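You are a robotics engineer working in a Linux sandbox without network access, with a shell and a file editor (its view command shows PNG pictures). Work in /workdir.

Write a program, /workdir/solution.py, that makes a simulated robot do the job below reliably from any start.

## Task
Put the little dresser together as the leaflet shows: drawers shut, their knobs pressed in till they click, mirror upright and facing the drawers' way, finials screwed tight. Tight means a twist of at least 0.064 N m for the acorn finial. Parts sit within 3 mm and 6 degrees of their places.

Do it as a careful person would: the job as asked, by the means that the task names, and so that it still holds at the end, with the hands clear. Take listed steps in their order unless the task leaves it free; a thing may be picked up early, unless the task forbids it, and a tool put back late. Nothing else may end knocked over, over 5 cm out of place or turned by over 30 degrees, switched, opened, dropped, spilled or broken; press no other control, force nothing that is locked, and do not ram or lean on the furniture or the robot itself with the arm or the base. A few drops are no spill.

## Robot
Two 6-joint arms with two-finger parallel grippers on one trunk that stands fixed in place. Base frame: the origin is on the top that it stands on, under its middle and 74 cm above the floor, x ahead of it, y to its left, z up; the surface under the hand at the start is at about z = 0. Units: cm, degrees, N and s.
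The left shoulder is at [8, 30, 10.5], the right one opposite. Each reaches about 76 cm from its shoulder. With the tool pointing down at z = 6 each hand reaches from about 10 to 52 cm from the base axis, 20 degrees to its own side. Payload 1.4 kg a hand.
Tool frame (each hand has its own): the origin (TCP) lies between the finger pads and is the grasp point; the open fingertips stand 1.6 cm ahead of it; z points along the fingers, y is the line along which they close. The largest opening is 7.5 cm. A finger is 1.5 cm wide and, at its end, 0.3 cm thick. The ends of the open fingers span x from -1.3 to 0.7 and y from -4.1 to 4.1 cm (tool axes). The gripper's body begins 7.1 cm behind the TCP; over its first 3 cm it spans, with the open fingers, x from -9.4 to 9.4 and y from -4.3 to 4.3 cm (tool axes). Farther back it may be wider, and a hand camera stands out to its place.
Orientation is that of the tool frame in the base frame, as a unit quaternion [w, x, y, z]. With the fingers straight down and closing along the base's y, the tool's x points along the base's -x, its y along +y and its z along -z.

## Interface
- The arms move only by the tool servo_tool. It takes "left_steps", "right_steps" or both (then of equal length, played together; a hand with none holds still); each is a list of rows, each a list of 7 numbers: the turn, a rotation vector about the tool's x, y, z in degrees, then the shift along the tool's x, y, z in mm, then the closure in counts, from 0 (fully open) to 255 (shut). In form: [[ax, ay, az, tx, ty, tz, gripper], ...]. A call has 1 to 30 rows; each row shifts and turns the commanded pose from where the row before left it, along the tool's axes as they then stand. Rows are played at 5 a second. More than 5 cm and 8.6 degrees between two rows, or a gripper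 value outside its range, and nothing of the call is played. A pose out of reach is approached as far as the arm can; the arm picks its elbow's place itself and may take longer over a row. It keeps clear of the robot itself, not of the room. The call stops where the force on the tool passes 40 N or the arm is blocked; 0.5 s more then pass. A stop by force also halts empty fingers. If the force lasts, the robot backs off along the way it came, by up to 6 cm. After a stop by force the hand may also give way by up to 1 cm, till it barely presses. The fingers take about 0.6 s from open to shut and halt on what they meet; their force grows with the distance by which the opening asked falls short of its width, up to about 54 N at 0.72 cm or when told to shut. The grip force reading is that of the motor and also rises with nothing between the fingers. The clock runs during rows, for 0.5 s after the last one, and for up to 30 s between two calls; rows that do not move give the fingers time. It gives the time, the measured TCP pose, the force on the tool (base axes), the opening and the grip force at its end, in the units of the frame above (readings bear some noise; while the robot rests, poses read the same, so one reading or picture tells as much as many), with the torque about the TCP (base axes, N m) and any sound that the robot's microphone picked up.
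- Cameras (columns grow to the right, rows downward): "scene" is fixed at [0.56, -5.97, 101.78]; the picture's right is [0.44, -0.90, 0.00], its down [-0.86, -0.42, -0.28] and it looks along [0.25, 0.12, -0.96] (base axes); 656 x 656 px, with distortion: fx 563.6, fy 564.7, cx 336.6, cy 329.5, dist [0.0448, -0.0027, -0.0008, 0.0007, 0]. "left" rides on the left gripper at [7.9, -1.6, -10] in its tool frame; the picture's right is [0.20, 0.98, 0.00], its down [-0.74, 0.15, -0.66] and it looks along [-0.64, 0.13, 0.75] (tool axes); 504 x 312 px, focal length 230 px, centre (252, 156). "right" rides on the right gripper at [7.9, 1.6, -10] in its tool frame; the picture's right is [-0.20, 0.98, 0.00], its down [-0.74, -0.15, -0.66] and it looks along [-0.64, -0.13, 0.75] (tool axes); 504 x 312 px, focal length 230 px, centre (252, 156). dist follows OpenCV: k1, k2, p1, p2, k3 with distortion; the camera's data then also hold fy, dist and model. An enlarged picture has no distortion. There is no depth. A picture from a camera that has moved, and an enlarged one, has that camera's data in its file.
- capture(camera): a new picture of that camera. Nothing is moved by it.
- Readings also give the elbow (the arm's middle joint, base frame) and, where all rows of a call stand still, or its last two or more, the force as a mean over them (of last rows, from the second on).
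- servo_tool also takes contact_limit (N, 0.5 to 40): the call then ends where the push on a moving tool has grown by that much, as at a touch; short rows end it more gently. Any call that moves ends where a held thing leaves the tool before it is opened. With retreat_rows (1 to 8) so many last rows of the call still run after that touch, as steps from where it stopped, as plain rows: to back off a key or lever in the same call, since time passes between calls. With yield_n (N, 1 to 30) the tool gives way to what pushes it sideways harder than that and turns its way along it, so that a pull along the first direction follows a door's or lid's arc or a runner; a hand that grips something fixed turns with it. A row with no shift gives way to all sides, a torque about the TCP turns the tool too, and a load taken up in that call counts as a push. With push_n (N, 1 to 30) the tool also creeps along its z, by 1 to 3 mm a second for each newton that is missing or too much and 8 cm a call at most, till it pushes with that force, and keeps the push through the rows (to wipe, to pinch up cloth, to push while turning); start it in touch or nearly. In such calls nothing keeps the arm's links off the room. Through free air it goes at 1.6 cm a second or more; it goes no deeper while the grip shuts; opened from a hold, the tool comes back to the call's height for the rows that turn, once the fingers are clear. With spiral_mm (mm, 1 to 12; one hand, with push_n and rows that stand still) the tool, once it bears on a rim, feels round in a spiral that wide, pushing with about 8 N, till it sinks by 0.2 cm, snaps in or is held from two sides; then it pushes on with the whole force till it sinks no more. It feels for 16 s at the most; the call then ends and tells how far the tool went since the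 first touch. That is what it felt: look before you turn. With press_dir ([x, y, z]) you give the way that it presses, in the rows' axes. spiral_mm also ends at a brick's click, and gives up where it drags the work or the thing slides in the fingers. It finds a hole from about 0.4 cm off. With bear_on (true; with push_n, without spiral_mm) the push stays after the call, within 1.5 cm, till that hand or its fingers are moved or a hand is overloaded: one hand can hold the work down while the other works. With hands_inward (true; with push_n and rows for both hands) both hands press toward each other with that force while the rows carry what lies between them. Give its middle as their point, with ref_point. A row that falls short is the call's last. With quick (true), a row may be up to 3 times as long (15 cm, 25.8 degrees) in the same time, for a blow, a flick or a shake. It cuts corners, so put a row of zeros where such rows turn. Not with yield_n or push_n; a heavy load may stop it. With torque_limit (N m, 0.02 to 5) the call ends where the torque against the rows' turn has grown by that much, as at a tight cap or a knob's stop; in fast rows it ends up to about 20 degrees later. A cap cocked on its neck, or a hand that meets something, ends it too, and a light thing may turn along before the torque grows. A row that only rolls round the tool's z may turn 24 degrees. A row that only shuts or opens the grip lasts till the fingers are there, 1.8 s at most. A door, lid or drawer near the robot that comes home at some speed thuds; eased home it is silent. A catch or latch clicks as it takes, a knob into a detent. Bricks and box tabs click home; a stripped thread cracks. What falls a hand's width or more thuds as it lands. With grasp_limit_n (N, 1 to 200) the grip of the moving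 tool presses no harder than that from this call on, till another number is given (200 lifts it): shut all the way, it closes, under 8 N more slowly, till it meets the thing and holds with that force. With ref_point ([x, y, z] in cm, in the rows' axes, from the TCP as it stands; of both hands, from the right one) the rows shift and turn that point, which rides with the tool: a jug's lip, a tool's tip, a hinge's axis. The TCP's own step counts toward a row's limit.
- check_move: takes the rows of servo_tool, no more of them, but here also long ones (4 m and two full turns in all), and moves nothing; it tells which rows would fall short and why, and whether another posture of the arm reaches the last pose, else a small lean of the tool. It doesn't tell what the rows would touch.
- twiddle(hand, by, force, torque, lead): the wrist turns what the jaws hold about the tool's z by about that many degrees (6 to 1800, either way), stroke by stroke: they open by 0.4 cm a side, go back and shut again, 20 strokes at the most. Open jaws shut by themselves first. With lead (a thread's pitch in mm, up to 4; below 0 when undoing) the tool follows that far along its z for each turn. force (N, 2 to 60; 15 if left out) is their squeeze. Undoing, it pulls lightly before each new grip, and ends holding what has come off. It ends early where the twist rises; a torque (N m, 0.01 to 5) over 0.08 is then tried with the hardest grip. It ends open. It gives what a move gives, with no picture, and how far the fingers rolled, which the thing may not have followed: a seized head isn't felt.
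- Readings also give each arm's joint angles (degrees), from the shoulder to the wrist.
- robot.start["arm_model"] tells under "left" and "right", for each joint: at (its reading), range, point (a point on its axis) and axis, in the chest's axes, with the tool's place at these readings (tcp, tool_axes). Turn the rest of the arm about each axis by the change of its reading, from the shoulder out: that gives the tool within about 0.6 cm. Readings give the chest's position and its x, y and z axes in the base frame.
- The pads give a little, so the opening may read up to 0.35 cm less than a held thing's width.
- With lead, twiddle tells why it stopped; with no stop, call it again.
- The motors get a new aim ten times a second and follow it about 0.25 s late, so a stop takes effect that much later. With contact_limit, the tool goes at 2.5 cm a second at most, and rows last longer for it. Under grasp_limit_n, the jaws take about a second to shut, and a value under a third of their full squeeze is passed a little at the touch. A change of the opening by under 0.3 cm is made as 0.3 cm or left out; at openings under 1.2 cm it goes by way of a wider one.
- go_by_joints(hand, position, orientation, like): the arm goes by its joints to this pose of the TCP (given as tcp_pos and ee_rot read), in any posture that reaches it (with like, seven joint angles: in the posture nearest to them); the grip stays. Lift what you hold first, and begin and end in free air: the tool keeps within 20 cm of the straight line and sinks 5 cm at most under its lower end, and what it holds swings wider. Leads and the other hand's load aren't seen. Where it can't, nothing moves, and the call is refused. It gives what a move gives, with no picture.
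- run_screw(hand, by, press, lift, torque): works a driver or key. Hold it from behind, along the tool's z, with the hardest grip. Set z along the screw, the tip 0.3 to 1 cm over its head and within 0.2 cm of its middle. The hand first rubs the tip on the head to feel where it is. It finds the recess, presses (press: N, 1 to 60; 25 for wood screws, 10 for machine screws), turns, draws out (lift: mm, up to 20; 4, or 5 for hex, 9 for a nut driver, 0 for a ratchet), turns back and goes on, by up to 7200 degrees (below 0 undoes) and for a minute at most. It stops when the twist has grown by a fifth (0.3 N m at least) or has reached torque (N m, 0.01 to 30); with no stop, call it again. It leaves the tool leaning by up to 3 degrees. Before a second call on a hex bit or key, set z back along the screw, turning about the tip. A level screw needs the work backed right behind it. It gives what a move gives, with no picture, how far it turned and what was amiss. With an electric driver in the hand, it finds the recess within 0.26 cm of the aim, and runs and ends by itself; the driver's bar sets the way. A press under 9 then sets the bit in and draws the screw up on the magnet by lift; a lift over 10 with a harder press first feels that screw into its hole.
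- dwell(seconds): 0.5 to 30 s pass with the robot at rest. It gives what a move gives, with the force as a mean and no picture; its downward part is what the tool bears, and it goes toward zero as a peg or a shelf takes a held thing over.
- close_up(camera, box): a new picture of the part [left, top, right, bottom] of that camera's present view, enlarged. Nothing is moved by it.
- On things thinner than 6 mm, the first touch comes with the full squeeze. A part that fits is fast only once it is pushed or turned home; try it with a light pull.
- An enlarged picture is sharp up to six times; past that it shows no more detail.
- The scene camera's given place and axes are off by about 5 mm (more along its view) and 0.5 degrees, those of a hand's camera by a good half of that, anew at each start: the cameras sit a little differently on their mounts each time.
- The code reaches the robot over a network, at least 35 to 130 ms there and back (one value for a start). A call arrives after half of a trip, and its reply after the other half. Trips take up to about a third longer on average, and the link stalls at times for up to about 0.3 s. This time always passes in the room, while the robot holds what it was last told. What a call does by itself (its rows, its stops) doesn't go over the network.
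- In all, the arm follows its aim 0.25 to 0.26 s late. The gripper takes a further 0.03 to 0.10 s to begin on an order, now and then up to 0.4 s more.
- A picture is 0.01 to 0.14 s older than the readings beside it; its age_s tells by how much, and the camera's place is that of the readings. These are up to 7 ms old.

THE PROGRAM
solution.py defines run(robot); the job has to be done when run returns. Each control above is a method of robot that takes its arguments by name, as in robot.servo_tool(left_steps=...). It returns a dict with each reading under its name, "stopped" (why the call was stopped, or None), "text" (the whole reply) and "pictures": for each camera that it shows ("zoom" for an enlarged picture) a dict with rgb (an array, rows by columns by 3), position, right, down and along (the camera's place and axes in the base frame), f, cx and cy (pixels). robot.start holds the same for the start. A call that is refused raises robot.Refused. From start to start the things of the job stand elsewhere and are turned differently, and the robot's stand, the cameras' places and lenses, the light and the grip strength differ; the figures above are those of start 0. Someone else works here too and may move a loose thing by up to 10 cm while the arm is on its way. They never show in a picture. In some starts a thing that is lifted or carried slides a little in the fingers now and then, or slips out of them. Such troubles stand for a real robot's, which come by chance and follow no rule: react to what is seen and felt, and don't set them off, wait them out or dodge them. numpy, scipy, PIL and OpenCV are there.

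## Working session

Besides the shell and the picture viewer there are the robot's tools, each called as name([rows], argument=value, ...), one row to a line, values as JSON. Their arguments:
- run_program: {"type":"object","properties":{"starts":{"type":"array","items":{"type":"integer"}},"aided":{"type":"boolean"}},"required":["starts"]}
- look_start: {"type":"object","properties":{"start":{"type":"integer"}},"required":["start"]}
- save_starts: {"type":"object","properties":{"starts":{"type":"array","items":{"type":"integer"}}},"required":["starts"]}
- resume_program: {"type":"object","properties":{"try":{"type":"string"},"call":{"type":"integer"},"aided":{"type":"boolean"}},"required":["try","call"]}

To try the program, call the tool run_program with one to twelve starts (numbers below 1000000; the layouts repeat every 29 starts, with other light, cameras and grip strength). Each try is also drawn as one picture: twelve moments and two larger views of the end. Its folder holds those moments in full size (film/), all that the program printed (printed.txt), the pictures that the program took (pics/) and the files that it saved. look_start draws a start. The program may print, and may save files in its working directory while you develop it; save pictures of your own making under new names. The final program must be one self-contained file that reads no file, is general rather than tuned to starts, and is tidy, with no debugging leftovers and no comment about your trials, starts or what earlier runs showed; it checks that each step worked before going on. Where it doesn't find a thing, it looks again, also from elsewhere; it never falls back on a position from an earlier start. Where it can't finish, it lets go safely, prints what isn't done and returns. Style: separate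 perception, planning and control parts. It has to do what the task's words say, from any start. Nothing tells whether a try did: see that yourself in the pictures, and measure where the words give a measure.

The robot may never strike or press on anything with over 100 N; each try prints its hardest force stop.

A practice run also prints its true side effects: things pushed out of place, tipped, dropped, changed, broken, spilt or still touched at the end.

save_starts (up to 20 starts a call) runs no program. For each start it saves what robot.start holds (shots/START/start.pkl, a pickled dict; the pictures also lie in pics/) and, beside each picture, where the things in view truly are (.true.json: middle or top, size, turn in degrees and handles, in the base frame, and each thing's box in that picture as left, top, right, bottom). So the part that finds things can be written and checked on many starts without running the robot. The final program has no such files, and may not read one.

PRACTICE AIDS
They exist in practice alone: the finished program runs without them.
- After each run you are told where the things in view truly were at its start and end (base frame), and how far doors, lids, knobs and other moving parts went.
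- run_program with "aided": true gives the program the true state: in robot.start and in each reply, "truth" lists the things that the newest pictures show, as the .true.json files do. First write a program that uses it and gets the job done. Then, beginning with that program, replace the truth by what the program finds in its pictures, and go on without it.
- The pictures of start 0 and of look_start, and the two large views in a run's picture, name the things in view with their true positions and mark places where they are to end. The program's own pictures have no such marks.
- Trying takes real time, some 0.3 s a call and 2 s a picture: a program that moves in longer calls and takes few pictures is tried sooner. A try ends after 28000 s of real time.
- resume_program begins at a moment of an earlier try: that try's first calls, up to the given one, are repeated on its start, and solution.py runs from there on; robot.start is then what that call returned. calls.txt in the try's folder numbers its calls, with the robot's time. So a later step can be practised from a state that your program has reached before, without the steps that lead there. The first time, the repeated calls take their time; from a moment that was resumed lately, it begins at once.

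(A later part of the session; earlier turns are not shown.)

```bash
cd /workdir; cat src/50_control.py
```

```text
# ======================================================================================================
# Control: moving soft arms exactly
# ======================================================================================================


class Trouble(Exception):
    """A step did not work."""


class Blocked(Trouble):
    """The robot has cut a move short."""


class Guarded(Blocked):
    """The robot has cut a move short to keep clear of itself."""


class Offsets:
    """How far the true joint angles lie from their readings, in a state of posture, travel and push.

    A Gaussian process with shares for the joints' zeros, the arm's footing, bending, play and give under load."""

    ZEROS, BENDING, PLAY, GIVE = np.array([1.5, 1.5, 1.5, 1.5, 1.5, 2.0]), 0.33, 0.13, 0.07
    FOOTING = np.r_[0.65, 0.65, 0.5, np.radians([0.5, 0.5, 0.5])]

    def __init__(self, kinematics):
        self.kinematics, self.samples, self.rest = kinematics, [], np.zeros(6)

    def state(self, joints, travel, push):
        """Rows of joint values: the three given, then what each error of the footing amounts to."""
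        lever = pose(self.kinematics.points[0] - self.kinematics.forward(joints)[:3, 3])
        footing = np.linalg.lstsq(self.kinematics.jacobian(joints), twist_matrix(lever) * self.FOOTING, rcond=1e-3)[0]
        return np.vstack([joints, travel, push, footing.T])

    def _kernel(self, a, b):
        apart = a[:, None, :3] - b[None, :, :3]
        near = np.exp(-0.5 * np.sum((apart[:, :, 0] / (35, 30, 30, 35, 35, 70)) ** 2, 2))
        values = self.ZEROS ** 2 + self.BENDING ** 2 * near[..., None] + self.PLAY ** 2 * np.exp(-np.abs(apart[:, :, 1]) / 1.5)
        values += self.GIVE ** 2 * a[:, None, 2] * b[None, :, 2] * np.exp(-np.abs(apart[:, :, 2]) / 6)
        blocks = np.einsum('abi,ij->aibj', values, np.eye(6)) + np.einsum('aki,bkj->aibj', a[:, 3:], b[:, 3:])
        return blocks.reshape(6 * len(a), 6 * len(b))

    def predict(self, state):
        mean, prior = self.rest - self.GIVE * state[2], self._kernel(state[None], state[None])
        if not self.samples:
            return mean, prior
        cross = self._kernel(state[None], self.states)
        return mean + cross @ self.weights, prior - cross @ self.precision @ cross.T

    def at(self, tools):
        """The shares of the zeros and the footing, at true poses of the tool."""
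        if not self.samples:
            return np.zeros(np.shape(tools)[:-2] + (6,))
        weights, solve = self.weights.reshape(-1, 6), self.kinematics.solve
        error = self.FOOTING * np.einsum('bkj,bj->k', self.states[:, 3:], weights)
        undoing = turn_about(self.kinematics.points[0], error[3:], -np.degrees(norm(error[3:]))) @ pose(-error[:3])
        footing = np.nan_to_num(wrap(solve(tools) - solve(undoing @ tools)))
        return self.rest + self.ZEROS ** 2 * weights.sum(0) + np.clip(footing, -12, 12)

    def learn(self, state, before, after):
        """Keeps what a picture added, given the mean and covariance before and after it."""
        (mean, cov), (new_mean, new_cov) = before, after
        information = np.linalg.inv(new_cov) - np.linalg.inv(cov)
        pull = np.linalg.solve(new_cov, new_mean) - np.linalg.solve(cov, mean) + information @ (self.GIVE * state[2])
        fading = np.linalg.inv(np.eye(6) + information * 0.03 ** 2)
        information, pull = fading @ information, fading @ pull
        if self.samples and norm(self.samples[-1][0][:3] - state[:3]) < 0.3:
            _, earlier, earlier_pull = self.samples.pop()
            information, pull = information + earlier, pull + earlier_pull
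        self.samples.append((state, information, pull))
        if len(self.samples) > 30:
            postures = np.array([sample[0][0] for sample in self.samples])
            self.samples.pop(int(np.argmin([np.abs(postures[i + 1:] - postures[i]).max(1).min() for i in range(26)])))
        self.states, information = np.array([s[0] for s in self.samples]), block_diag(*[s[1] for s in self.samples])
        gain = np.linalg.inv(np.eye(len(information)) + information @ self._kernel(self.states, self.states))
        self.weights, self.precision = gain @ np.concatenate([s[2] for s in self.samples]), gain @ information
        self.rest = self.rest + new_mean - self.predict(state)[0]


class Leads:
    """How far a command has to run ahead of each joint: its sag, and its friction in the way that it moves."""

    def __init__(self):
        self.values = np.c_[np.zeros(6), (0.4, 0.75, 0.9, 1.0, 0.8, 0.85)]
        self.cov = np.tile(np.diag([0.5 ** 2, 0.2 ** 2]), (6, 1, 1))

    @property
    def friction(self):
        return self.values[:, 1]

    def lead(self, ways):
        return self.values[:, 0] + self.friction * ways

    def unsettle(self, degrees):
        self.cov[:, 0, 0] += degrees ** 2

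    def learn(self, joint, way, lead):
        row = np.array([1.0, way])
        gain = self.cov[joint] @ row / (row @ self.cov[joint] @ row + 0.15 ** 2)
        self.values[joint] += gain * np.clip(lead - row @ self.values[joint], -1.5, 1.5)
        self.cov[joint] -= np.outer(gain, row @ self.cov[joint]) - np.diag([0.05 ** 2, 0.02 ** 2])


class Link:
    """The robot's calls. Every reply brings both hands up to date."""

    def __init__(self, robot):
        self.robot, self.sounds = robot, []
        self.left, self.right = self.hands = [Hand(self, side, robot.start) for side in ('left', 'right')]

    def call(self, name, **arguments):
        try:
            reply = getattr(self.robot, name)(**arguments)
        except self.robot.Refused as refusal:
            raise Trouble(f'{name} was refused: {refusal}') from refusal
        for hand in self.hands:
            hand.read(reply)
        self.sounds += re.findall(r'\w+', str(reply.get('heard') or '').lower())
        return reply

    def heard(self, *words):
        return any(word in self.sounds for word in words)

    def picture(self, camera, box=None):
        if box is None:
            return self.call('capture', camera=camera)['pictures'][camera]
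        return self.call('close_up', camera=camera, box=[float(side) for side in box])['pictures']['zoom']

    def play(self, commands, **options):
        """Plays lists of commanded postures, one for each hand that moves."""
        aims = {hand: hand.aims(postures) for hand, postures in commands.items()}
        count = max(len(poses) for poses in aims.values())
        for start in range(0, count - 1, 30):
            chunks = {hand: (poses + poses[-1:] * count)[start:min(start + 31, count)] for hand, poses in aims.items()}
            reply = self.call('servo_tool', **{hand.side + '_steps': hand.rows(poses) for hand, poses in chunks.items()}, **options)
            short = re.search(r'row (\d+): ([^;]*); short by ([\d.]+) cm and ([\d.]+) deg', str(reply.get('text', '')))
            for hand, poses in chunks.items():
                hand.command = poses[-1]
                hand.locate()
                if reply.get('stopped'):
                    hand.aim_anew(hand.kinematics.forward(hand.joints))
                elif short and 'meet' in short[2]:
                    ends = poses[int(short[1]) - 1:int(short[1]) + 1]
                    missing = np.max(np.array(short.groups()[2:], float) / np.maximum(distance(*ends), 1e-3))
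                    hand.aim_anew(blend(*ends, 1 - min(missing, 1)))
                elif short:
                    hand.aim_anew(hand.command if np.abs(hand.push).max() < 5 else hand.kinematics.forward(hand.joints))
            if reply.get('stopped'):
                raise Blocked(f'a move was stopped: {reply["stopped"]}')
            if short and ('meet' in short[2] or float(short[3]) > 1):
                raise Guarded(f'a move was cut short: {short[2]}')


class Hand:
    """One arm. Postures and poses that it is given are true ones; it allows for its offsets, sag and friction."""

    def __init__(self, link, side, start):
        self.link, self.side = link, side
        self.kinematics = Kinematics(start['arm_model'][side], np.array(start['chest position']))
        self.offsets, self.leads, self.travel, self.closure = Offsets(self.kinematics), Leads(), np.zeros(6), 0
        self.joints = self.kinematics.from_readings(start[side + '_joint angles'])
        self.node, self.gap, self.load = Node(side + ' hand'), None, None
        self.command, self.bracing, self.bent = self.kinematics.forward(self.joints), None, np.zeros(6)
        self.read(start)
        self.camera = Node(side + ' camera', inverse(self.command) @ camera_pose(start['pictures'][side]), parent=self.node)
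        self.camera.doubt(0.2, 0.3)
        self.body = Body(self.kinematics, self.camera.local[1, 3])

    @property
    def other(self):
        return self.link.right if self is self.link.left else self.link.left

    @property
    def pose(self):
        return self.node.pose

    @property
    def posture(self):
        return self.joints + self.offset

    def read(self, reply):
        if self.side + '_joint angles' not in reply:
            return
        joints = self.kinematics.from_readings(reply[self.side + '_joint angles'])
        gap = float(reply[self.side + '_finger_gap'])
        if gap != self.gap:
            self.gap, self.node.shape = gap, finger_shape(gap)
        self.travel = self.travel + np.abs(joints - self.joints)
        self.joints = joints
        self.locate()

    @property
    def push(self):
        """By how much each joint's command leads beyond what friction explains."""
        lead = np.nan_to_num(self.kinematics.solve(self.command) - self.joints - self.leads.lead(0))
        return lead - np.clip(lead, -self.leads.friction, self.leads.friction)

    @property
    def held_back(self):
        """Whether the tool trails its command by more than it does in free air."""
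        lag = self.kinematics.jacobian(self.posture) @ self.push
        return np.abs(self.push).max() > 3.5 and (norm(lag[:3]) > 2.0 or norm(lag[3:]) > np.radians(3.5))

    @property
    def state(self):
        return self.offsets.state(self.joints, self.travel, self.push)

    def locate(self):
        self.offset, self.offset_cov = self.offsets.predict(self.state)
        self.node.local = self.kinematics.forward(self.posture)
        jacobian = self._tool_jacobian()
        self.node.cov = jacobian @ self.offset_cov @ jacobian.T

    def distrust(self):
        """Widens the doubt about its pose, until the next reading."""
        self.offset_cov, self.node.cov = 6 * self.offset_cov, 6 * self.node.cov

    def _tool_jacobian(self):
        axes = self.pose[:3, :3].T
        return block_diag(axes, axes) @ self.kinematics.jacobian(self.posture)

    def learn(self, cov):
        """Takes in the pose that a fit has given the hand's node."""
        back = np.linalg.inv(self._tool_jacobian())
        after = self.offset + back @ difference(self.kinematics.forward(self.posture), self.pose), back @ cov @ back.T
        self.offsets.learn(self.state, (self.offset, self.offset_cov), after)
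        self.locate()

    def reach(self, tool):
        """The posture for a pose of the tool, or the nearest that the joints allow; likewise for a list of poses."""
        tools = np.reshape(tool, (-1, 4, 4))
        return self.kinematics.nearest(tools, self.offsets.at(tools)).reshape(np.shape(tool)[:-2] + (6,))

    def slack(self, tools):
        """Degrees left to the nearest joint limit at some poses of the tool."""
        return self.kinematics.slack(self.kinematics.solve(tools) - self.offsets.at(tools))

    def spheres(self):
        """The arm with the gripper's body, and the fingers."""
        arm, gripper, fingers, _ = self.body.spheres(self.posture[None], self.gap)
        return np.vstack([arm[0], gripper[0]]), fingers[0]

    def as_read(self):
        """The arm with the gripper's body where the robot takes them to be, and where they are commanded."""
        postures = np.array([self.joints] + [self.kinematics.solve(self.command)] * bool(self.push.any()))
        return np.concatenate(self.body.spheres(postures, self.gap)[:2], 1).reshape(-1, 4)

    def bulk(self):
        """Spheres that fill all of it, with its load."""
        arm, fingers = self.spheres()
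        load = moved_beads(self.load.pose[None], self.load.kind.beads)[0, ::3] if self.load else np.zeros((0, 4))
        return np.vstack([arm, fingers[::2], load])

    def aims(self, postures):
        """Commanded poses, from the present one through some postures, at most a row apart."""
        aims, stops = [self.command], self.kinematics.stops
        for goal in self.kinematics.forward(np.clip(np.atleast_2d(postures), stops[:, 0] + 0.3, stops[:, 1] - 0.3)):
            cm, degrees = distance(aims[-1], goal)
            aims += [blend(aims[-1], goal, share) for share in np.linspace(0, 1, int(max(cm / 4.8, degrees / 8.4)) + 2)[1:]]
        return aims

    def rows(self, aims):
        steps = [difference(a, b) for a, b in zip(aims, aims[1:])]
        return [np.r_[np.degrees(step[3:]), 10 * step[:3]].tolist() + [self.closure] for step in steps]

    def aim_anew(self, command):
        """Gives the command as a whole pose, for the robot has changed it on the way."""
        self.command = command
        self.locate()
        self.leads.unsettle(1.0)
        orientation = np.roll(Rotation.from_matrix(command[:3, :3]).as_quat(), 1)
        with contextlib.suppress(Trouble):
            self.link.call('go_by_joints', hand=self.side, position=command[:3, 3].tolist(), orientation=orientation.tolist())

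    def bending(self, force, point):
        """The lead of each joint that makes the tool press with a force at a point (base frame)."""
        return self.kinematics.bending(self.posture, force, apply(inverse(self.pose), point))[0]

    def commands(self, postures):
        """Commands that make the joints pass through true postures, and the way that each joint moves."""
        shares = np.linspace(0, 1, len(postures))[:, None]
        moved = np.abs(np.diff(np.vstack([self.posture, postures]), axis=0)).sum(0)
        offsets = self.offsets.at(self.kinematics.forward(postures)) + self.offset - self.offsets.at(self.pose)
        final = self.offsets.predict(self.offsets.state(postures[-1] - offsets[-1], self.travel + moved, self.push))[0]
        aims = postures - offsets - shares * (final - offsets[-1])
        padded = np.vstack([self.joints, aims, aims[-1]])
        ways = np.clip((padded[2:] - padded[:-2]) / 0.02, -1, 1) * (moved > 0.1)
        ways[-1] = ways[max(len(ways) - 2, 0)]
        staying = np.clip(self.kinematics.solve(self.command), *(self.joints + self.leads.lead(way) for way in (-0.6, 0.6)))
        return np.where(moved > 0.1, aims + self.leads.lead(ways), staying), ways

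    def follow(self, way, pace=1.0, free=True):
        """Goes along a list of postures. A move through free air also teaches the leads."""
        postures = paced(self.kinematics, np.vstack([self.posture, way]), pace)
        commands, ways = self.commands(postures)
        start, wanted, self.bent = self.joints, postures[-1] - self.posture, np.zeros(6)
        self.link.play({self: np.vstack([commands, commands[-1]])})
        if free and self.held_back:
            self.aim_anew(self.kinematics.forward(self.joints + self.leads.lead(0)))
            raise Blocked(f'something holds the {self.side} arm back')
        if free:
            self.leads.unsettle(min(0.4, 0.1 + 0.01 * norm(self.joints - start)))
            steady = np.all(ways[-4:] * ways[-1] > 0.5, 0) & (np.abs(wanted) > 0.1)
            for joint in np.flatnonzero(steady):
                self.leads.learn(joint, np.sign(ways[-1, joint]), commands[-1, joint] - self.joints[joint])

    def line(self, *tools):
        """Postures along straight lines through tool poses."""
        line = [self.pose]
        for tool in tools:
            cm, degrees = distance(line[-1], tool)
            line += [blend(line[-1], tool, share) for share in np.linspace(0, 1, int(max(cm, degrees / 4)) + 2)[1:]]
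        way = self.reach(line[1:])
        if not np.isfinite(way).all() or distance(self.kinematics.forward(way[-1]), tools[-1])[0] > 1.5:
            raise Trouble('a pose is out of reach')
        return way

    def glide(self, *tools, pace=0.25, free=True):
        self.follow(self.line(*tools), pace, free)

    def settle(self, tool, point=None, tolerance=0.08, tries=4):
        """Glides to a pose, and again while a point that rides with the tool (base frame, as it will lie) is off."""
        local = np.zeros(3) if point is None else apply(inverse(tool), point)
        for _ in range(tries):
            if norm(apply(self.pose, local) - apply(tool, local)) < tolerance and distance(self.pose, tool)[1] < 1.2:
                break
            self.glide(tool)

    def pressing(self, tool, force, point, sway=0.0, rows=8):
        """Commands that go to a pose while the push at a point grows to a force. Sway circles it sideways."""
        shares = np.linspace(0, 1, rows + 1)[1:]
        across = unit(np.cross(force, (0.8, 0.1, 0.6)))
        angles, radii = np.arange(rows) * np.radians(55), sway * np.minimum(np.minimum(3 * shares, 6 * (1 - shares)), 1)
        circle = radii[:, None] * (np.outer(np.cos(angles), across) + np.outer(np.sin(angles), np.cross(unit(force), across)))
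        tools = [pose(aside) @ blend(self.pose, tool, min(2 * share, 1)) for aside, share in zip(circle, shares)]
        before, self.bent = self.bent, self.bending(force, point)
        return self.commands(self.reach(tools))[0] + before + np.outer(shares, self.bent - before)

    def press(self, *arguments, **options):
        commands = self.pressing(*arguments, **options)
        self.link.play({self: np.vstack([commands, commands[-1]])})

    def easing(self):
        """Commands that take the push off every joint."""
        now, slack, self.bent = self.kinematics.solve(self.command), self.joints + self.leads.lead(0), np.zeros(6)
        return np.linspace(now, slack, int(np.abs(slack - now).max() / 2.5) + 3)[1:]

    def relax(self):
        self.link.play({self: self.easing()})

    def set_gap(self, gap, force=None):
        """Opens or shuts the fingers, pressing no harder than force."""
        self.closure = int(np.clip(round((1 - (gap + 0.04) / OPEN) * 255), 0, 255)) if gap > 0 else 255
        options = {} if force is None else {'grasp_limit_n': force}
        self.link.play({self: [self.kinematics.solve(self.command)] * 2}, **options)
```

```bash
cd /workdir; cat src/35_bench.py src/25_kit.py
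```

```text
class Part(Node):
    """A thing on the bench. It is unknown, lies loose, or rides with its holder, a hand or the dresser."""

    def __init__(self, kind):
        super().__init__(kind.name, shape=kind.shape)
        self.kind, self.known, self.play, self.pivot = kind, False, None, np.eye(4)

    @property
    def middle(self):
        return apply(self.pose, self.shape.middle)

    @property
    def corners(self):
        return apply(self.pose, self.shape.corners)

    def surroundings(self, room):
        """The corners of a box round it, with some room to spare."""
        corners = self.corners
        return np.array(list(itertools.product(*zip(corners.min(0) - room, corners.max(0) + room))))

    def angle_to(self, frame):
        return angle_between(self.pose[:3, 2], frame[:3, 2]) if self.kind.turned else distance(self.pose, frame)[1]

    def lay(self, frame):
        """Notes that it lies loose at about this pose."""
        self.parent, self.local, self.known, self.play = None, frame.copy(), True, None
        self.loosen()

    def ride(self, parent, frame, play, pivot=np.eye(4)):
        """Notes that it sits in or on something, with some play (cm, degrees) about a frame given in its own."""
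        self.parent, self.known, self.play, self.pivot = parent, True, play, pivot
        self.place(frame)
        self.loosen()

    def loosen(self, scale=1.0):
        """Allows for the ways in which it can lie otherwise than thought."""
        if self.play:
            self.doubt(*(scale * np.array(spread) for spread in self.play), self.pose @ self.pivot)
        elif self.kind.turned:
            along = unit(self.pose[:3, 2] * (1, 1, 0) + (1e-3, 0, 0))
            self.doubt((0.3 * scale, 0.3 * scale, 0.12), (0, 4 * scale, 5 * scale),
                       pose(self.middle, np.c_[along, np.cross(EZ, along), EZ]))
        else:
            self.doubt((0.25 * scale, 0.25 * scale, 0.01), (0.05, 0.05, 1.2 * scale), pose(self.middle))


class Bench:
    """What is known of the board and the parts, and the looking that keeps it up to date."""

    def __init__(self, link):
        self.link, self.start = link, link.robot.start['pictures']
        self.overhead = Node('scene camera', camera_pose(self.start['scene']))
        self.board, self.chest = Part(BOARD), Part(CHEST)
        self.kit = [Part(kind) for kind, *_ in KIT]
        self.drawers, self.knobs, (self.rail,), self.posts, (self.mirror,) = (
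            [part for part in self.kit if part.kind is kind] for kind in (DRAWER, KNOB, RAIL, POST, MIRROR))
        self.finials = [Part(FINIAL), Part(FINIAL)]
        self.parts = [self.board, self.chest] + self.kit + self.finials

    def known(self):
        return [part for part in self.parts if part.known]

    def loose(self):
        """The known parts that lie about or in their holders."""
        return [part for part in self.known()[1:] if part.parent in (None, self.board)]

    def scene(self):
        return self.known() + [hand.node for hand in self.link.hands]

    def support(self, points):
        """Height of the board or the table under points."""
        local = apply(inverse(self.board.pose), points)
        return BOARD_TOP * ((np.abs(local[..., 0]) < 36) & (np.abs(local[..., 1]) < 15))

    def resting(self, part):
        """The pose in which a part comes to lie when it is let go where it is."""
        frame = part.pose
        if part.kind.turned:
            attitude = min(part.kind.attitudes, key=lambda other: abs(other[2, 2] - frame[2, 2]))
            yaw = np.degrees(np.arctan2(frame[0, 2], -frame[1, 2]))
        else:
            attitude = max(part.kind.attitudes, key=lambda other: other[2, :3] @ frame[2, :3])
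            yaw = yaw_of(frame[:3, :3] @ attitude[:3, :3].T)
        return flat(*part.middle[:2], self.support(part.middle), yaw) @ attitude

    def holders(self, part):
        """The pose and the play in each holder that suits a part and has no other in it."""
        homes = [(self.board.pose @ home, play) for kind, home, *play in KIT if kind is part.kind]
        return [(frame, play) for frame, play in homes
                if all(distance(other.pose, frame)[0] > 2 for other in self.known() if other is not part)]

    def lodge(self, part):
        """Tells whether a loose part lies in a holder, and if so notes that."""
        for frame, play in self.holders(part):
            if norm((apply(frame, part.shape.middle) - part.middle)[:2]) < 1.6 and part.angle_to(frame) < 20:
                part.ride(self.board, frame, play)
                return True
        return False

    def view(self, hand=None, box=None, picture=None):
        """A picture from a hand or, with none, from the scene camera."""
        picture = picture or self.link.picture(hand.side if hand else 'scene', box)
        screens = [other.spheres()[0] + (0, 0, 0, 0.4) for other in self.link.hands if other is not hand]
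        return View(picture, hand.camera if hand else self.overhead, np.vstack(screens))

    def close_view(self, hand, points, least=130):
        """An enlarged picture round some points, or None if they are not in the camera's field."""
        wide = View(self.start[hand.side if hand else 'scene'], hand.camera if hand else self.overhead)
        pixels, depths = wide.project(np.asarray(points))
        pixels = pixels[(depths > 3) & wide.inside(pixels, -30)]
        if not len(pixels):
            return None
        size = wide.size * np.clip(max((np.ptp(pixels, axis=0) + 30) / wide.size), least / wide.size[0], 1)
        corner = np.clip((pixels.min(0) + pixels.max(0) - size) / 2, 0, wide.size - size)
        return self.view(hand, np.r_[corner, corner + size])

    def overhead_views(self):
        """Enlarged pictures of both halves of the board from the scene camera."""
        halves = [apply(self.board.pose, list(itertools.product(xs, (-22, 18), (0, 10)))) for xs in ((-42, 2), (-2, 42))]
        return [self.close_view(None, points) for points in halves]

    def all_views(self):
        return [self.view(hand) for hand in self.link.hands] + self.overhead_views()

    def follow_board(self):
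        """Looks from above whether the board has been pushed. If so, what lies on it is taken to have gone along."""
        board, before, corners = self.board, self.board.pose, self.board.corners
        lying = [part for part in self.loose() if part.parent is None and self.support(part.middle)]
        board.loosen(5)
        fit, pairs = Fit([board], self.scene()), [(view, board) for view in self.overhead_views()]
        fit.hunt(pairs)
        fit.refine(pairs)
        if fit.evidence()[0] < 0.5 or np.abs(board.corners - corners).max() < 0.7:
            return fit.undo()
        for part in lying:
            part.lay(board.pose @ inverse(before) @ part.pose)

    def measure(self, views, subjects=(), least=0.33):
        """Fits the cameras' carriers and the subjects to some views.

        Returns the subjects that were recognised, by at least some share of their outline."""
        hands = [hand for hand in self.link.hands if any(view.camera is hand.camera for view in views)]
        carriers = [hand.node for hand in hands] + [self.overhead] * any(view.camera is self.overhead for view in views)
        parts = list(subjects) + [part for part in (self.board, self.chest) if part.known and part not in subjects]
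        widened = False
        while True:
            pairs = [(view, part) for view in views for part in parts if self._may_show(view, part)]
            fit = Fit(carriers + [part for part in subjects if part in parts], self.scene())
            for carrier in carriers:
                fit.hunt([(view, part) for view, part in pairs if carrier in view.camera.chain()
                          and carrier not in part.chain()], [carrier])
            for part in fit.free[len(carriers):]:
                fit.hunt([(view, shown) for view, shown in pairs if part in shown.chain()], [part])
            fit.refine(pairs)
            evidence = {part: fit.evidence(part) for part in parts}
            absent = [part for part, (share, count) in evidence.items() if count and share < (least if part in subjects else 0.33)]
            if not absent:
                break
            fit.undo()
            if widened:
                parts = [part for part in parts if part not in absent]
            else:
                widened = True
                for hand in hands:
                    hand.distrust()
        for hand in hands:
            hand.learn(fit.cov_of(hand.node))
        self.last_fit = fit
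        return [part for part in subjects if part in parts and evidence[part][1] >= 20]

    def missing(self, parts):
        """Those of some parts that new pictures from all cameras should show where they were, but do not."""
        views, missed = self.all_views(), []
        self.measure(views)
        for part in parts:
            part.loosen(1.5)
            fit, pairs = Fit([part], self.scene()), [(view, part) for view in views if self._may_show(view, part)]
            fit.hunt(pairs)
            fit.refine(pairs)
            share, count = fit.evidence()
            fit.undo()
            if count >= 15 and share < 0.42:
                missed.append(part)
        return missed

    @staticmethod
    def _may_show(view, part):
        pixel, depth = view.project(part.middle)
        return depth > -part.shape.radius and (depth < 2 * part.shape.radius
                                               or view.inside(pixel, -1.5 * part.shape.radius * view.focal[0] / depth))

    def calibrate(self, hand, view):
        """Finds how a hand's camera sits on its mount, from the edges of the fingers."""
        size, view.size = view.size, np.minimum(view.size, (view.size[0], 225))
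        fit = Fit([hand.camera], [hand.node])
        fit.hunt([(view, hand.node)])
        fit.refine([(view, hand.node)])
        view.size = size
        if fit.evidence()[0] < 0.35:
            fit.undo()

    def find_board(self):
        """Finds the board with the kit in its holders, and the hands' true places beside it, in the first pictures."""
        solids = list(BOARD.shape.solids)
        for kind, home, *_ in KIT:
            solids += [Solid(*np.split(apply(home, solid.corners), 2), solid.material) for solid in kind.shape.solids]
        views = [self.view(hand, picture=self.start[hand.side]) for hand in self.link.hands]
        overhead = self.view(picture=self.start['scene'])
        for hand, view in zip(self.link.hands, views):
            self.calibrate(hand, view)
        maps = [ColourMap(view, [hand.node for hand in self.link.hands]) for view in [overhead] + views]
        spots = np.stack(np.meshgrid(np.arange(24, 41, 0.8), np.arange(-8, 13, 0.8), 0), -1).reshape(-1, 3)
        guesses = likely_poses(maps, Shape(solids), CORK, [turn(EZ, yaw) for yaw in range(-104, -75, 2)], spots, 45, 1)
        if not guesses:
            raise Trouble('the board was not found')
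        self.board.lay(guesses[0][1])
        for part, (_, home, cm, degrees) in zip(self.kit, KIT):
            part.ride(self.board, self.board.pose @ home, (cm, degrees))
        for finial in self.finials:
            finial.place(self.board.pose @ shift(25, -8, BOARD_TOP))
        self.board.loosen(3)
        self.overhead.doubt(0.3, 0.3)
        fit = Fit([self.board, self.overhead], self.scene())
        pairs = [(overhead, part) for part in self.known()]
        fit.hunt(pairs, [self.board])
        fit.refine(pairs)
        self.overhead.doubt(0.1, 0.1)
        for view in views:
            self.measure([view], [part for part in self.kit if part.shape.radius > 4])
        return [overhead] + views

    def find(self, part, views, centre, radius, shunned=()):
        """Searches some views for a part that lies loose within a radius of a point, but not at some shunned points."""
        kind, part.known, was = part.kind, False, (part.parent, part.local)
        maps = [ColourMap(view, self.scene()) for view in views]
        step = float(np.clip(kind.shape.radius / 8, 0.35, 1.0))
        spots = np.stack(np.meshgrid(*[np.arange(-radius, radius, step)] * 2, 0), -1).reshape(-1, 3)
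        spots = spots[np.linalg.norm(spots, axis=1) < radius] + (centre[0], centre[1], 0)
        for point in [*shunned, *(other.middle for other in self.known() if other.kind is kind)]:
            spots = spots[np.linalg.norm((spots - point)[:, :2], axis=1) > 2.0]
        spots[:, 2] = self.support(spots)
        height = apply(kind.attitudes[0], kind.shape.middle)[2] * EZ
        votes = [m.vote(spots + height, kind.colour) for m in maps]
        if kind is not MIRROR:
            spots = spots[np.max([chance * usable for chance, usable in votes], 0) > 0.4]
        attitudes, best = kind.headings(30 if kind.turned else 10), (0.58 if kind.turned else 0.42, None)
        for colours, frame in likely_poses(maps, kind.shape, kind.colour, attitudes, spots, 9 if kind.turned else 16):
            part.lay(frame)
            part.loosen(2.5)
            fit, pairs = Fit([part], self.scene()), [(view, part) for view in views]
            fit.hunt(pairs)
            fit.refine(pairs)
            share, count = fit.evidence()
            if count >= 10 and share + 0.15 * min(colours - 0.4, 0.4) > best[0]:
                best = share + 0.15 * min(colours - 0.4, 0.4), part.pose
        if best[1] is None:
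            part.known, (part.parent, part.local) = False, was
        else:
            part.lay(best[1])
        self.last_score = best[0]
        return part.known

    def orient(self, part, views):
        """Tries a loose turned part in every attitude about its head, and keeps the one that explains the most edges.

        At the board's edge it may also lean with its head on the board. Returns the share of its outline that was found."""
        eye, head = views[-1].camera.pose[:3, 3], apply(part.pose, part.kind.head)
        pairs, results = [(view, part) for view in views], []
        grounds = np.unique(self.support(head + 1.6 * np.array([EX, -EX, EY, -EY])))
        frames = [shift(z=ground) @ attitude for ground in grounds for attitude in part.kind.headings(24)]
        frames += [shift(z=grounds[0]) @ turn(EZ, yaw) @ part.kind.lying(turn(EX, 58)) for yaw in range(0, 360, 24) if len(grounds) > 1]

        def tried(frame, doubt):
            part.lay(frame)
            part.loosen(doubt)
            fit = Fit([part], self.scene())
            fit.refine(pairs, (5.0, 2.0))
            share, count = fit.evidence()
            return (share - 0.35) * count, share, part.pose

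        for frame in frames:
            local = apply(frame, part.kind.head)
            spot = eye + (head - eye) * (local[2] - eye[2]) / min(head[2] - eye[2], -1)
            results.append(tried(shift(*(spot - local)[:2]) @ frame, 1.5))
        _, share, frame = max(results, key=lambda result: result[0])
        part.lay(frame)
        return share


class Kind:
    """One sort of part.

    Holds are (point, closing axis, width, cost) in its frame; a turned part can be spun about its z to suit them.
    Rough holds are good only for moving it. Attitudes are the poses in which it may lie, with its middle over the origin of a level top."""

    def __init__(self, name, shape, colour, holds=(), attitudes=(), turned=False, boxes=None, rough=(),
                 depths=(0.3, 0.7, 1.0, 1.25)):
        self.name, self.shape, self.colour, self.turned = name, shape, colour, turned
        self.boxes = shape.boxes if boxes is None else np.array(boxes, float)
        lattice = np.vstack([np.stack(np.meshgrid(*(np.linspace(a, b, int((b - a) / 1.5) + 2) for a, b in zip(*corners))),
                                      -1).reshape(-1, 3) for corners in self.boxes])
        if turned:
            lattice = shape.corners
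        lattice = lattice[np.unique(np.round(lattice / 0.5), axis=0, return_index=True)[1]]
        self.beads = np.c_[lattice, np.zeros(len(lattice))]
        self.attitudes = [self.lying(attitude) for attitude in attitudes]
        self.head = np.array(holds[0][0], float) if turned else shape.middle
        self.grips, self.rough_grips = ([Grip(np.array(point, float), sign * unit(axis), angle, depth, width, cost)
                                         for point, axis, width, cost in some for sign in (1, -1)[:2 - (turned and not axis[2])]
                                         for angle in range(0, 360, step) for depth in depths]
                                        for some, step in ((holds, 5), (rough, 10)))

    def headings(self, step):
        """Its attitudes, turned about the vertical in steps of some degrees."""
        return [turn(EZ, yaw) @ attitude for attitude in self.attitudes
                for yaw in ([0] if self.turned and abs(attitude[2, 2]) > 0.99 else range(0, 360, step))]

    def lying(self, attitude):
        middle = apply(attitude, self.shape.middle)
        return shift(-middle[0], -middle[1], -apply(attitude, np.vstack([self.beads[:, :3], self.shape.corners]))[:, 2].min()) @ attitude


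class Grip:
    """A pose of the tool in a part's frame. The hold's point lies between the pads, by depth ahead of the TCP."""

    def __init__(self, point, axis, angle, depth, width, cost):
        self.point, self.axis, self.width, self.cost = point, axis, width, cost + 0.5 * depth
        ahead = unit(axis * axis[2] - EZ + 1e-6 * EX * axis[2])
        self.tool = pose(point, np.c_[np.cross(axis, ahead), axis, ahead]) @ turn(EY, angle) @ shift(0.3 - 0.3 * depth, 0, -depth)


UPRIGHT = np.eye(4)
BOARD = Kind('board', board_shape(), CORK)
CHEST = Kind('chest', chest_shape(), TEAL, [((x, 2.07, 8.35), axis, 2.96, 0) for x in (-8.8, 8.8) for axis in (EX, EY)],
             [UPRIGHT], boxes=[*chest_shape().boxes, ((-10.5, -5.0, 0), (10.5, 5.0, 1.22))])
DRAWER = Kind('drawer', drawer_shape(), FELT, [((0, -0.25, 0.7), EY, 1.5, 0)], [turn(EX, -1.6)])
KNOB = Kind('knob', knob_shape(), BRASS, [((0, 0, -1.5), EY, 2.0, 0)], [turn(EX, 90)], turned=True, depths=(1.42,))
RAIL = Kind('rail', rail_shape(), CREAM, [((0, 0, 2.6), EY, 0.8, 0)], [UPRIGHT, turn(EX, 90)])
POST = Kind('post', post_shape(), TEAL, [((0, 0, 11.6), EY, 1.58, 0), ((0, 0, 13.6), EY, 1.58, 0.1), ((0, 0, 13.7), EX, 1.58, 0.3)],
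            [turn(EX, 90), turn(EX, -90), turn(EY, -90)])
MIRROR = Kind('mirror', mirror_shape(), CREAM, [((x, 0, 13.6 - 0.05 * x * x), EY, 1.18, 0.15 * abs(x)) for x in (0, -1.5, 1.5, -2.5, 2.5, -3.5, 3.5)],
              [turn(EX, 90), turn(EX, -90)], boxes=mirror_boxes())
FINIAL = Kind('finial', finial_shape(), CREAM, [((0, 0, 2.0), EY, 2.4, 0)], [turn(EX, 90), turn(EX, 122), UPRIGHT], turned=True,
              rough=[((0, 0, 2.0), (0, 0.84, 0.54), 2.55, 1.0), ((0, 0, 1.7), EZ, 3.4, 1.5)])

BOARD_TOP, CHEST_TOP, MIRROR_PINS = 0.6, 7.4, (0, -0.04, 7.78)

# How the kit is laid out in the holders of its board, with the play that each holder leaves (cm, degrees).
KIT = [(DRAWER, shift(-20.5, y, 2.82) @ turn(EX, -1.6) @ shift(y=-4.3), (0.3, 0.3, 0.02), (0.2, 0.1, 1.5)) for y in (-7.1, 6.4)]
KIT += [(KNOB, shift(-31.5, y, 2.39) @ turn(EX, -90), (0.1, 0.02, 0.2), (1.0, 3.0, 0)) for y in (1.0, -7.0)]
KIT += [(RAIL, shift(23.5, -2.5, BOARD_TOP), (0.2, 0.08, 0.02), (3.0, 0.1, 0.7))]
KIT += [(POST, flat(x, -9.5, BOARD_TOP, yaw), (0.1, 0.1, 0.03), (4.0, 4.0, 3.0)) for x, yaw in ((17.5, 0), (24.5, 180))]
KIT += [(MIRROR, shift(23.5, 5.5, BOARD_TOP), (0.2, 0.08, 0.02), (2.0, 0.1, 0.7))]


class Seat:
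    """Where a part belongs on another one.

    It goes in along an axis, first touches at the point mouth (both in its own frame) and then has depth to go.
    Once in by catch, it has surely found the opening. In place, it has some play (cm, degrees) about that point.
    It is offered with a lean (a rotation vector in degrees) and shifted by an offset. Where the half sizes of its end
    are given as corner, the lean makes a corner lead, which is set inside the opening by that offset."""

    def __init__(self, part, base, local, axis, mouth, depth, catch, play, lean=(0, 0, 0), offset=(0, 0, 0), corner=(0, 0, 0)):
        self.part, self.base, self.local, self.depth, self.catch, self.play = part, base, local, depth, catch, play
        self.axis, self.mouth, self.lean, self.offset, self.corner = (np.array(v, float) for v in (axis, mouth, lean, offset, corner))
        self.cornered, self.until = self.corner.any(), 0.0

    @property
    def inward(self):
        """Signs that lead from the leading corner to the middle of the part's end."""
        return np.sign(np.cross(self.lean, self.axis)) if self.cornered else np.ones(3)

    @property
    def tip(self):
        return self.mouth - self.inward * self.corner

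    def pose(self, short=0.0, offset=0.0, lean=0.0):
        """The part's pose when it still has so far to go, with shares of its offset and its lean."""
        leaning = self.lean * lean
        return (self.base.pose @ self.local @ pose(offset * self.inward * self.offset - short * self.axis)
                @ turn_about(self.tip, leaning, norm(leaning)))

    def stages(self, hover, until, before=0.0):
        """The part's poses as it comes, from so far before its line if at all, to hover short of the seat, and goes in."""
        coming = [pose(-before * self.base.pose[:3, 1]) @ self.pose(hover)] if before else []
        return coming + [self.pose(hover), self.pose(until)]

    def tool(self, *stage):
        """The pose of the tool that holds the part at such a stage."""
        return self.pose(*stage) @ inverse(self.part.local)

    @property
    def way_in(self):
        return self.pose()[:3, :3] @ self.axis

    @property
    def entry(self):
        return apply(self.pose(self.depth), self.mouth)

    def landmarks(self, room=0.0):
        """Points round the part's leading end, just before it enters."""
        corners = self.part.shape.corners
        leading = corners[np.abs((corners - self.mouth) @ self.axis) < 0.3]
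        leading = np.array(list(itertools.product(*zip(leading.min(0) - room, leading.max(0) + room))))
        return apply(self.pose(self.depth + 0.5), leading)

    def short(self, point=None):
        """How far the part, or a point of it, still has to go."""
        point = self.mouth if point is None else point
        return float((apply(self.pose(), point) - apply(self.part.pose, point)) @ self.way_in)

    @property
    def caught(self):
        """Whether the part is so far in that it has surely found its opening."""
        return self.short() < self.depth - self.catch and norm(self.aside()) < 0.5

    def aside(self):
        """How far the part's leading end lies beside its line, as a vector."""
        return apply(self.part.pose, self.mouth) - apply(self.pose(self.short()), self.mouth)
```

```bash
cd /workdir; ls runs | tail -14; cat dev/lg.sh; grep -E "TROUBLE|FAILED|TRUE mirror" runs/048_start{2,7,11,14,17,5,12,19}/log.txt | grep -iE "mirror" | cut -c1-220 | tail -90
```

```text
046_start8
046_start9
048_start0
048_start11
048_start12
048_start14
048_start16
048_start17
048_start19
048_start2
048_start5
048_start7
048_start8
048_start9
#!/bin/bash
# lg.sh RUN FROMCALL TOCALL [grep -v pattern]
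awk -v a=$2 -v b=$3 '/^\[/{n=substr($1,2)+0; if(n>=a&&n<=b)print}' /workdir/runs/$1/log.txt | grep -v "${4:-zzzz}" | sed 's/  */ /g; s/\[ /[/g; s/ \]/]/g' | cut -c1-${5:-190}
runs/048_start19/log.txt:[847 1413s] TRUE mirror [([38.9, -1.3, 18.6], 10)]
runs/048_start19/log.txt:[857 1444s] TRUE mirror [([38.9, -1.2, 18.6], 10)]
runs/048_start19/log.txt:[861 1449s] TRUE mirror [([38.9, -1.2, 18.6], 11)]
runs/048_start19/log.txt:[865 1464s] TRUE mirror [([38.9, -1.2, 18.6], 12)]
runs/048_start19/log.txt:[867 1466s] TRUE mirror [([38.9, -1.2, 18.6], 6)]
runs/048_start19/log.txt:[868 1467s] TRUE mirror [([38.9, -1.2, 18.6], 10)]
runs/048_start19/log.txt:[869 1469s] TRUE mirror [([38.9, -1.2, 18.7], 8)]
runs/048_start19/log.txt:[870 1476s] TRUE mirror [([38.9, -1.3, 18.6], 10)]
runs/048_start19/log.txt:[872 1478s] TRUE mirror [([38.9, -1.3, 18.6], 9)]
runs/048_start19/log.txt:[876 1493s] TRUE mirror [([38.9, -1.3, 18.6], 10)]
runs/048_start19/log.txt:[877 1494s] TRUE mirror [([38.9, -1.4, 18.6], 10)]
runs/048_start19/log.txt:[878 1496s] TRUE mirror [([38.9, -1.3, 18.6], 10)]
runs/048_start19/log.txt:[882 1511s] TRUE mirror [([38.9, -1.3, 18.6], 11)]
runs/048_start19/log.txt:[887 1522s] TRUE mirror [([38.9, -1.3, 18.6], 10)]
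runs/048_start19/log.txt:[888 1529s] TRUE mirror [([38.9, -1.4, 18.6], 12)]
runs/048_start19/log.txt:[890 1532s] TRUE mirror [([38.9, -1.3, 18.6], 11)]
runs/048_start19/log.txt:[891 1538s] TRUE mirror [([38.9, -1.3, 18.6], 10)]
runs/048_start19/log.txt:[893 1540s] TRUE mirror [([38.9, -1.3, 18.6], 11)]
runs/048_start19/log.txt:[894 1546s] TRUE mirror [([38.9, -1.3, 18.6], 12)]
runs/048_start19/log.txt:[896 1549s] TRUE mirror [([38.9, -1.3, 18.6], 11)]
runs/048_start19/log.txt:[897 1555s] TRUE mirror [([38.9, -1.3, 18.6], 9)]
runs/048_start19/log.txt:[899 1558s] TRUE mirror [([38.9, -1.3, 18.6], 10)]
runs/048_start19/log.txt:[901 1565s] TRUE mirror [([38.9, -1.4, 18.6], 10)]
runs/048_start19/log.txt:[902 1566s] TRUE mirror [([38.9, -1.3, 18.6], 9)]
runs/048_start19/log.txt:[904 1573s] TRUE mirror [([38.9, -1.3, 18.6], 10)]
runs/048_start19/log.txt:[905 1575s] TRUE mirror [([38.9, -1.3, 18.6], 9)]
runs/048_start19/log.txt:[906 1581s] TRUE mirror [([38.9, -1.4, 18.6], 12)]
runs/048_start19/log.txt:[908 1584s] TRUE mirror [([38.9, -1.3, 18.6], 11)]
runs/048_start19/log.txt:[912 1599s] TRUE mirror [([38.9, -1.3, 18.6], 12)]
runs/048_start19/log.txt:[914 1602s] TRUE mirror [([38.9, -1.3, 18.6], 11)]
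runs/048_start19/log.txt:[915 1608s] TRUE mirror [([38.9, -1.3, 18.6], 9)]
runs/048_start19/log.txt:[918 1616s] TRUE mirror [([38.9, -1.3, 18.6], 10)]
runs/048_start19/log.txt:[919 1617s] TRUE mirror [([38.9, -1.3, 18.6], 9)]
runs/048_start19/log.txt:[921 1625s] TRUE mirror [([38.9, -1.3, 18.6], 10)]
runs/048_start19/log.txt:[923 1627s] TRUE mirror [([38.9, -1.3, 18.6], 8)]
runs/048_start19/log.txt:[924 1634s] TRUE mirror [([39.0, -1.3, 18.6], 10)]
runs/048_start19/log.txt:[925 1635s] TRUE mirror [([38.9, -1.3, 18.6], 10)]
runs/048_start19/log.txt:[926 1636s] TRUE mirror [([38.9, -1.3, 18.6], 9)]
runs/048_start19/log.txt:[929 1645s] TRUE mirror [([38.9, -1.3, 18.6], 8)]
runs/048_start19/log.txt:[930 1651s] TRUE mirror [([38.9, -1.2, 18.6], 10)]
runs/048_start19/log.txt:[933 1660s] TRUE mirror [([38.9, -1.3, 18.6], 11)]
runs/048_start19/log.txt:[935 1662s] TRUE mirror [([38.9, -1.3, 18.6], 8)]
runs/048_start19/log.txt:[936 1669s] TRUE mirror [([38.9, -1.3, 18.6], 10)]
runs/048_start19/log.txt:[939 1678s] TRUE mirror [([38.9, -1.3, 18.6], 9)]
runs/048_start19/log.txt:[942 1686s] TRUE mirror [([38.9, -1.3, 18.6], 10)]
runs/048_start19/log.txt:[944 1689s] TRUE mirror [([38.9, -1.3, 18.6], 9)]
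runs/048_start19/log.txt:[945 1695s] TRUE mirror [([38.9, -1.3, 18.6], 8)]
runs/048_start19/log.txt:[947 1697s] TRUE mirror [([38.9, -1.3, 18.6], 11)]
runs/048_start19/log.txt:[948 1704s] TRUE mirror [([38.9, -1.4, 18.6], 9)]
runs/048_start19/log.txt:[952 1708s] TRUE mirror [([38.9, -1.3, 18.6], 9)]
runs/048_start19/log.txt:[953 1714s] TRUE mirror [([38.9, -1.3, 18.6], 13)]
runs/048_start19/log.txt:[954 1714s] TRUE mirror [([38.9, -1.3, 18.6], 12)]
runs/048_start19/log.txt:[955 1717s] TRUE mirror [([38.9, -1.3, 18.6], 6)]
runs/048_start19/log.txt:[956 1723s] TRUE mirror [([38.9, -1.5, 18.6], 10)]
runs/048_start19/log.txt:[957 1724s] TRUE mirror [([38.9, -1.5, 18.6], 9)]
runs/048_start19/log.txt:[960 1728s] TRUE mirror [([38.9, -1.4, 18.6], 9)]
runs/048_start19/log.txt:[961 1734s] TRUE mirror [([38.9, -1.3, 18.6], 9)]
runs/048_start19/log.txt:[962 1734s] TRUE mirror [([38.9, -1.3, 18.6], 8)]
runs/048_start19/log.txt:[963 1736s] TRUE mirror [([38.9, -1.3, 18.6], 13)]
runs/048_start19/log.txt:[964 1743s] TRUE mirror [([38.9, -1.5, 18.6], 10)]
runs/048_start19/log.txt:[965 1744s] TRUE mirror [([38.9, -1.5, 18.6], 9)]
runs/048_start19/log.txt:[968 1748s] TRUE mirror [([38.9, -1.4, 18.6], 9)]
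runs/048_start19/log.txt:[969 1754s] TRUE mirror [([38.9, -1.3, 18.6], 7)]
runs/048_start19/log.txt:[970 1754s] TRUE mirror [([38.9, -1.3, 18.6], 6)]
runs/048_start19/log.txt:[971 1756s] TRUE mirror [([38.9, -1.3, 18.6], 8)]
runs/048_start19/log.txt:[972 1762s] TRUE mirror [([38.8, -1.4, 18.6], 11)]
runs/048_start19/log.txt:[973 1763s] TRUE mirror [([38.8, -1.4, 18.6], 10)]
runs/048_start19/log.txt:[974 1764s] TRUE mirror [([38.8, -1.4, 18.6], 9)]
runs/048_start19/log.txt:[976 1767s] TRUE mirror [([38.9, -1.3, 18.6], 10)]
runs/048_start19/log.txt:[977 1773s] TRUE mirror [([38.9, -1.3, 18.6], 13)]
runs/048_start19/log.txt:[978 1773s] TRUE mirror [([38.9, -1.3, 18.6], 12)]
runs/048_start19/log.txt:[979 1775s] TRUE mirror [([38.9, -1.3, 18.6], 5)]
runs/048_start19/log.txt:[980 1782s] TRUE mirror [([38.8, -1.3, 18.6], 9)]
runs/048_start19/log.txt:[984 1786s] TRUE mirror [([38.9, -1.3, 18.6], 9)]
runs/048_start19/log.txt:[1010 1838s] TRUE mirror [([39.1, -1.3, 18.6], 7)]
runs/048_start19/log.txt:[1012 1846s] TRUE mirror [([39.3, -1.4, 18.7], 5)]
runs/048_start19/log.txt:[1013 1848s] TRUE mirror [([39.3, -1.4, 18.7], 8)]
runs/048_start19/log.txt:[1015 1851s] TRUE mirror [([39.4, -1.3, 18.7], 8)]
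runs/048_start19/log.txt:[1016 1852s] TRUE mirror [([39.0, -1.3, 18.6], 3)]
runs/048_start19/log.txt:[1017 1854s] TRUE mirror [([39.0, -1.3, 18.6], 1)]
runs/048_start19/log.txt:[1018 1855s] TRUE mirror [([39.0, -1.3, 18.6], 3)]
runs/048_start19/log.txt:[1019 1856s] TRUE mirror [([38.9, -1.3, 18.6], 5)]
runs/048_start19/log.txt:[1039 1889s] TRUE mirror [([38.6, -1.3, 18.6], 6)]
runs/048_start19/log.txt:[1041 1897s] TRUE mirror [([39.0, -1.4, 18.6], 6)]
runs/048_start19/log.txt:[1042 1900s] TRUE mirror [([39.4, -1.4, 18.6], 12)]
runs/048_start19/log.txt:[1043 1902s] TRUE mirror [([39.5, -1.3, 18.6], 13)]
runs/048_start19/log.txt:[1045 1905s] TRUE mirror [([39.1, -1.3, 18.6], 7)]
runs/048_start19/log.txt:[1046 1906s] TRUE mirror [([39.0, -1.3, 18.6], 4)]
runs/048_start19/log.txt:[1047 1907s] TRUE mirror [([39.0, -1.3, 18.6], 0)]
runs/048_start19/log.txt:[1048 1908s] TRUE mirror [([39.0, -1.3, 18.6], 2)]
```

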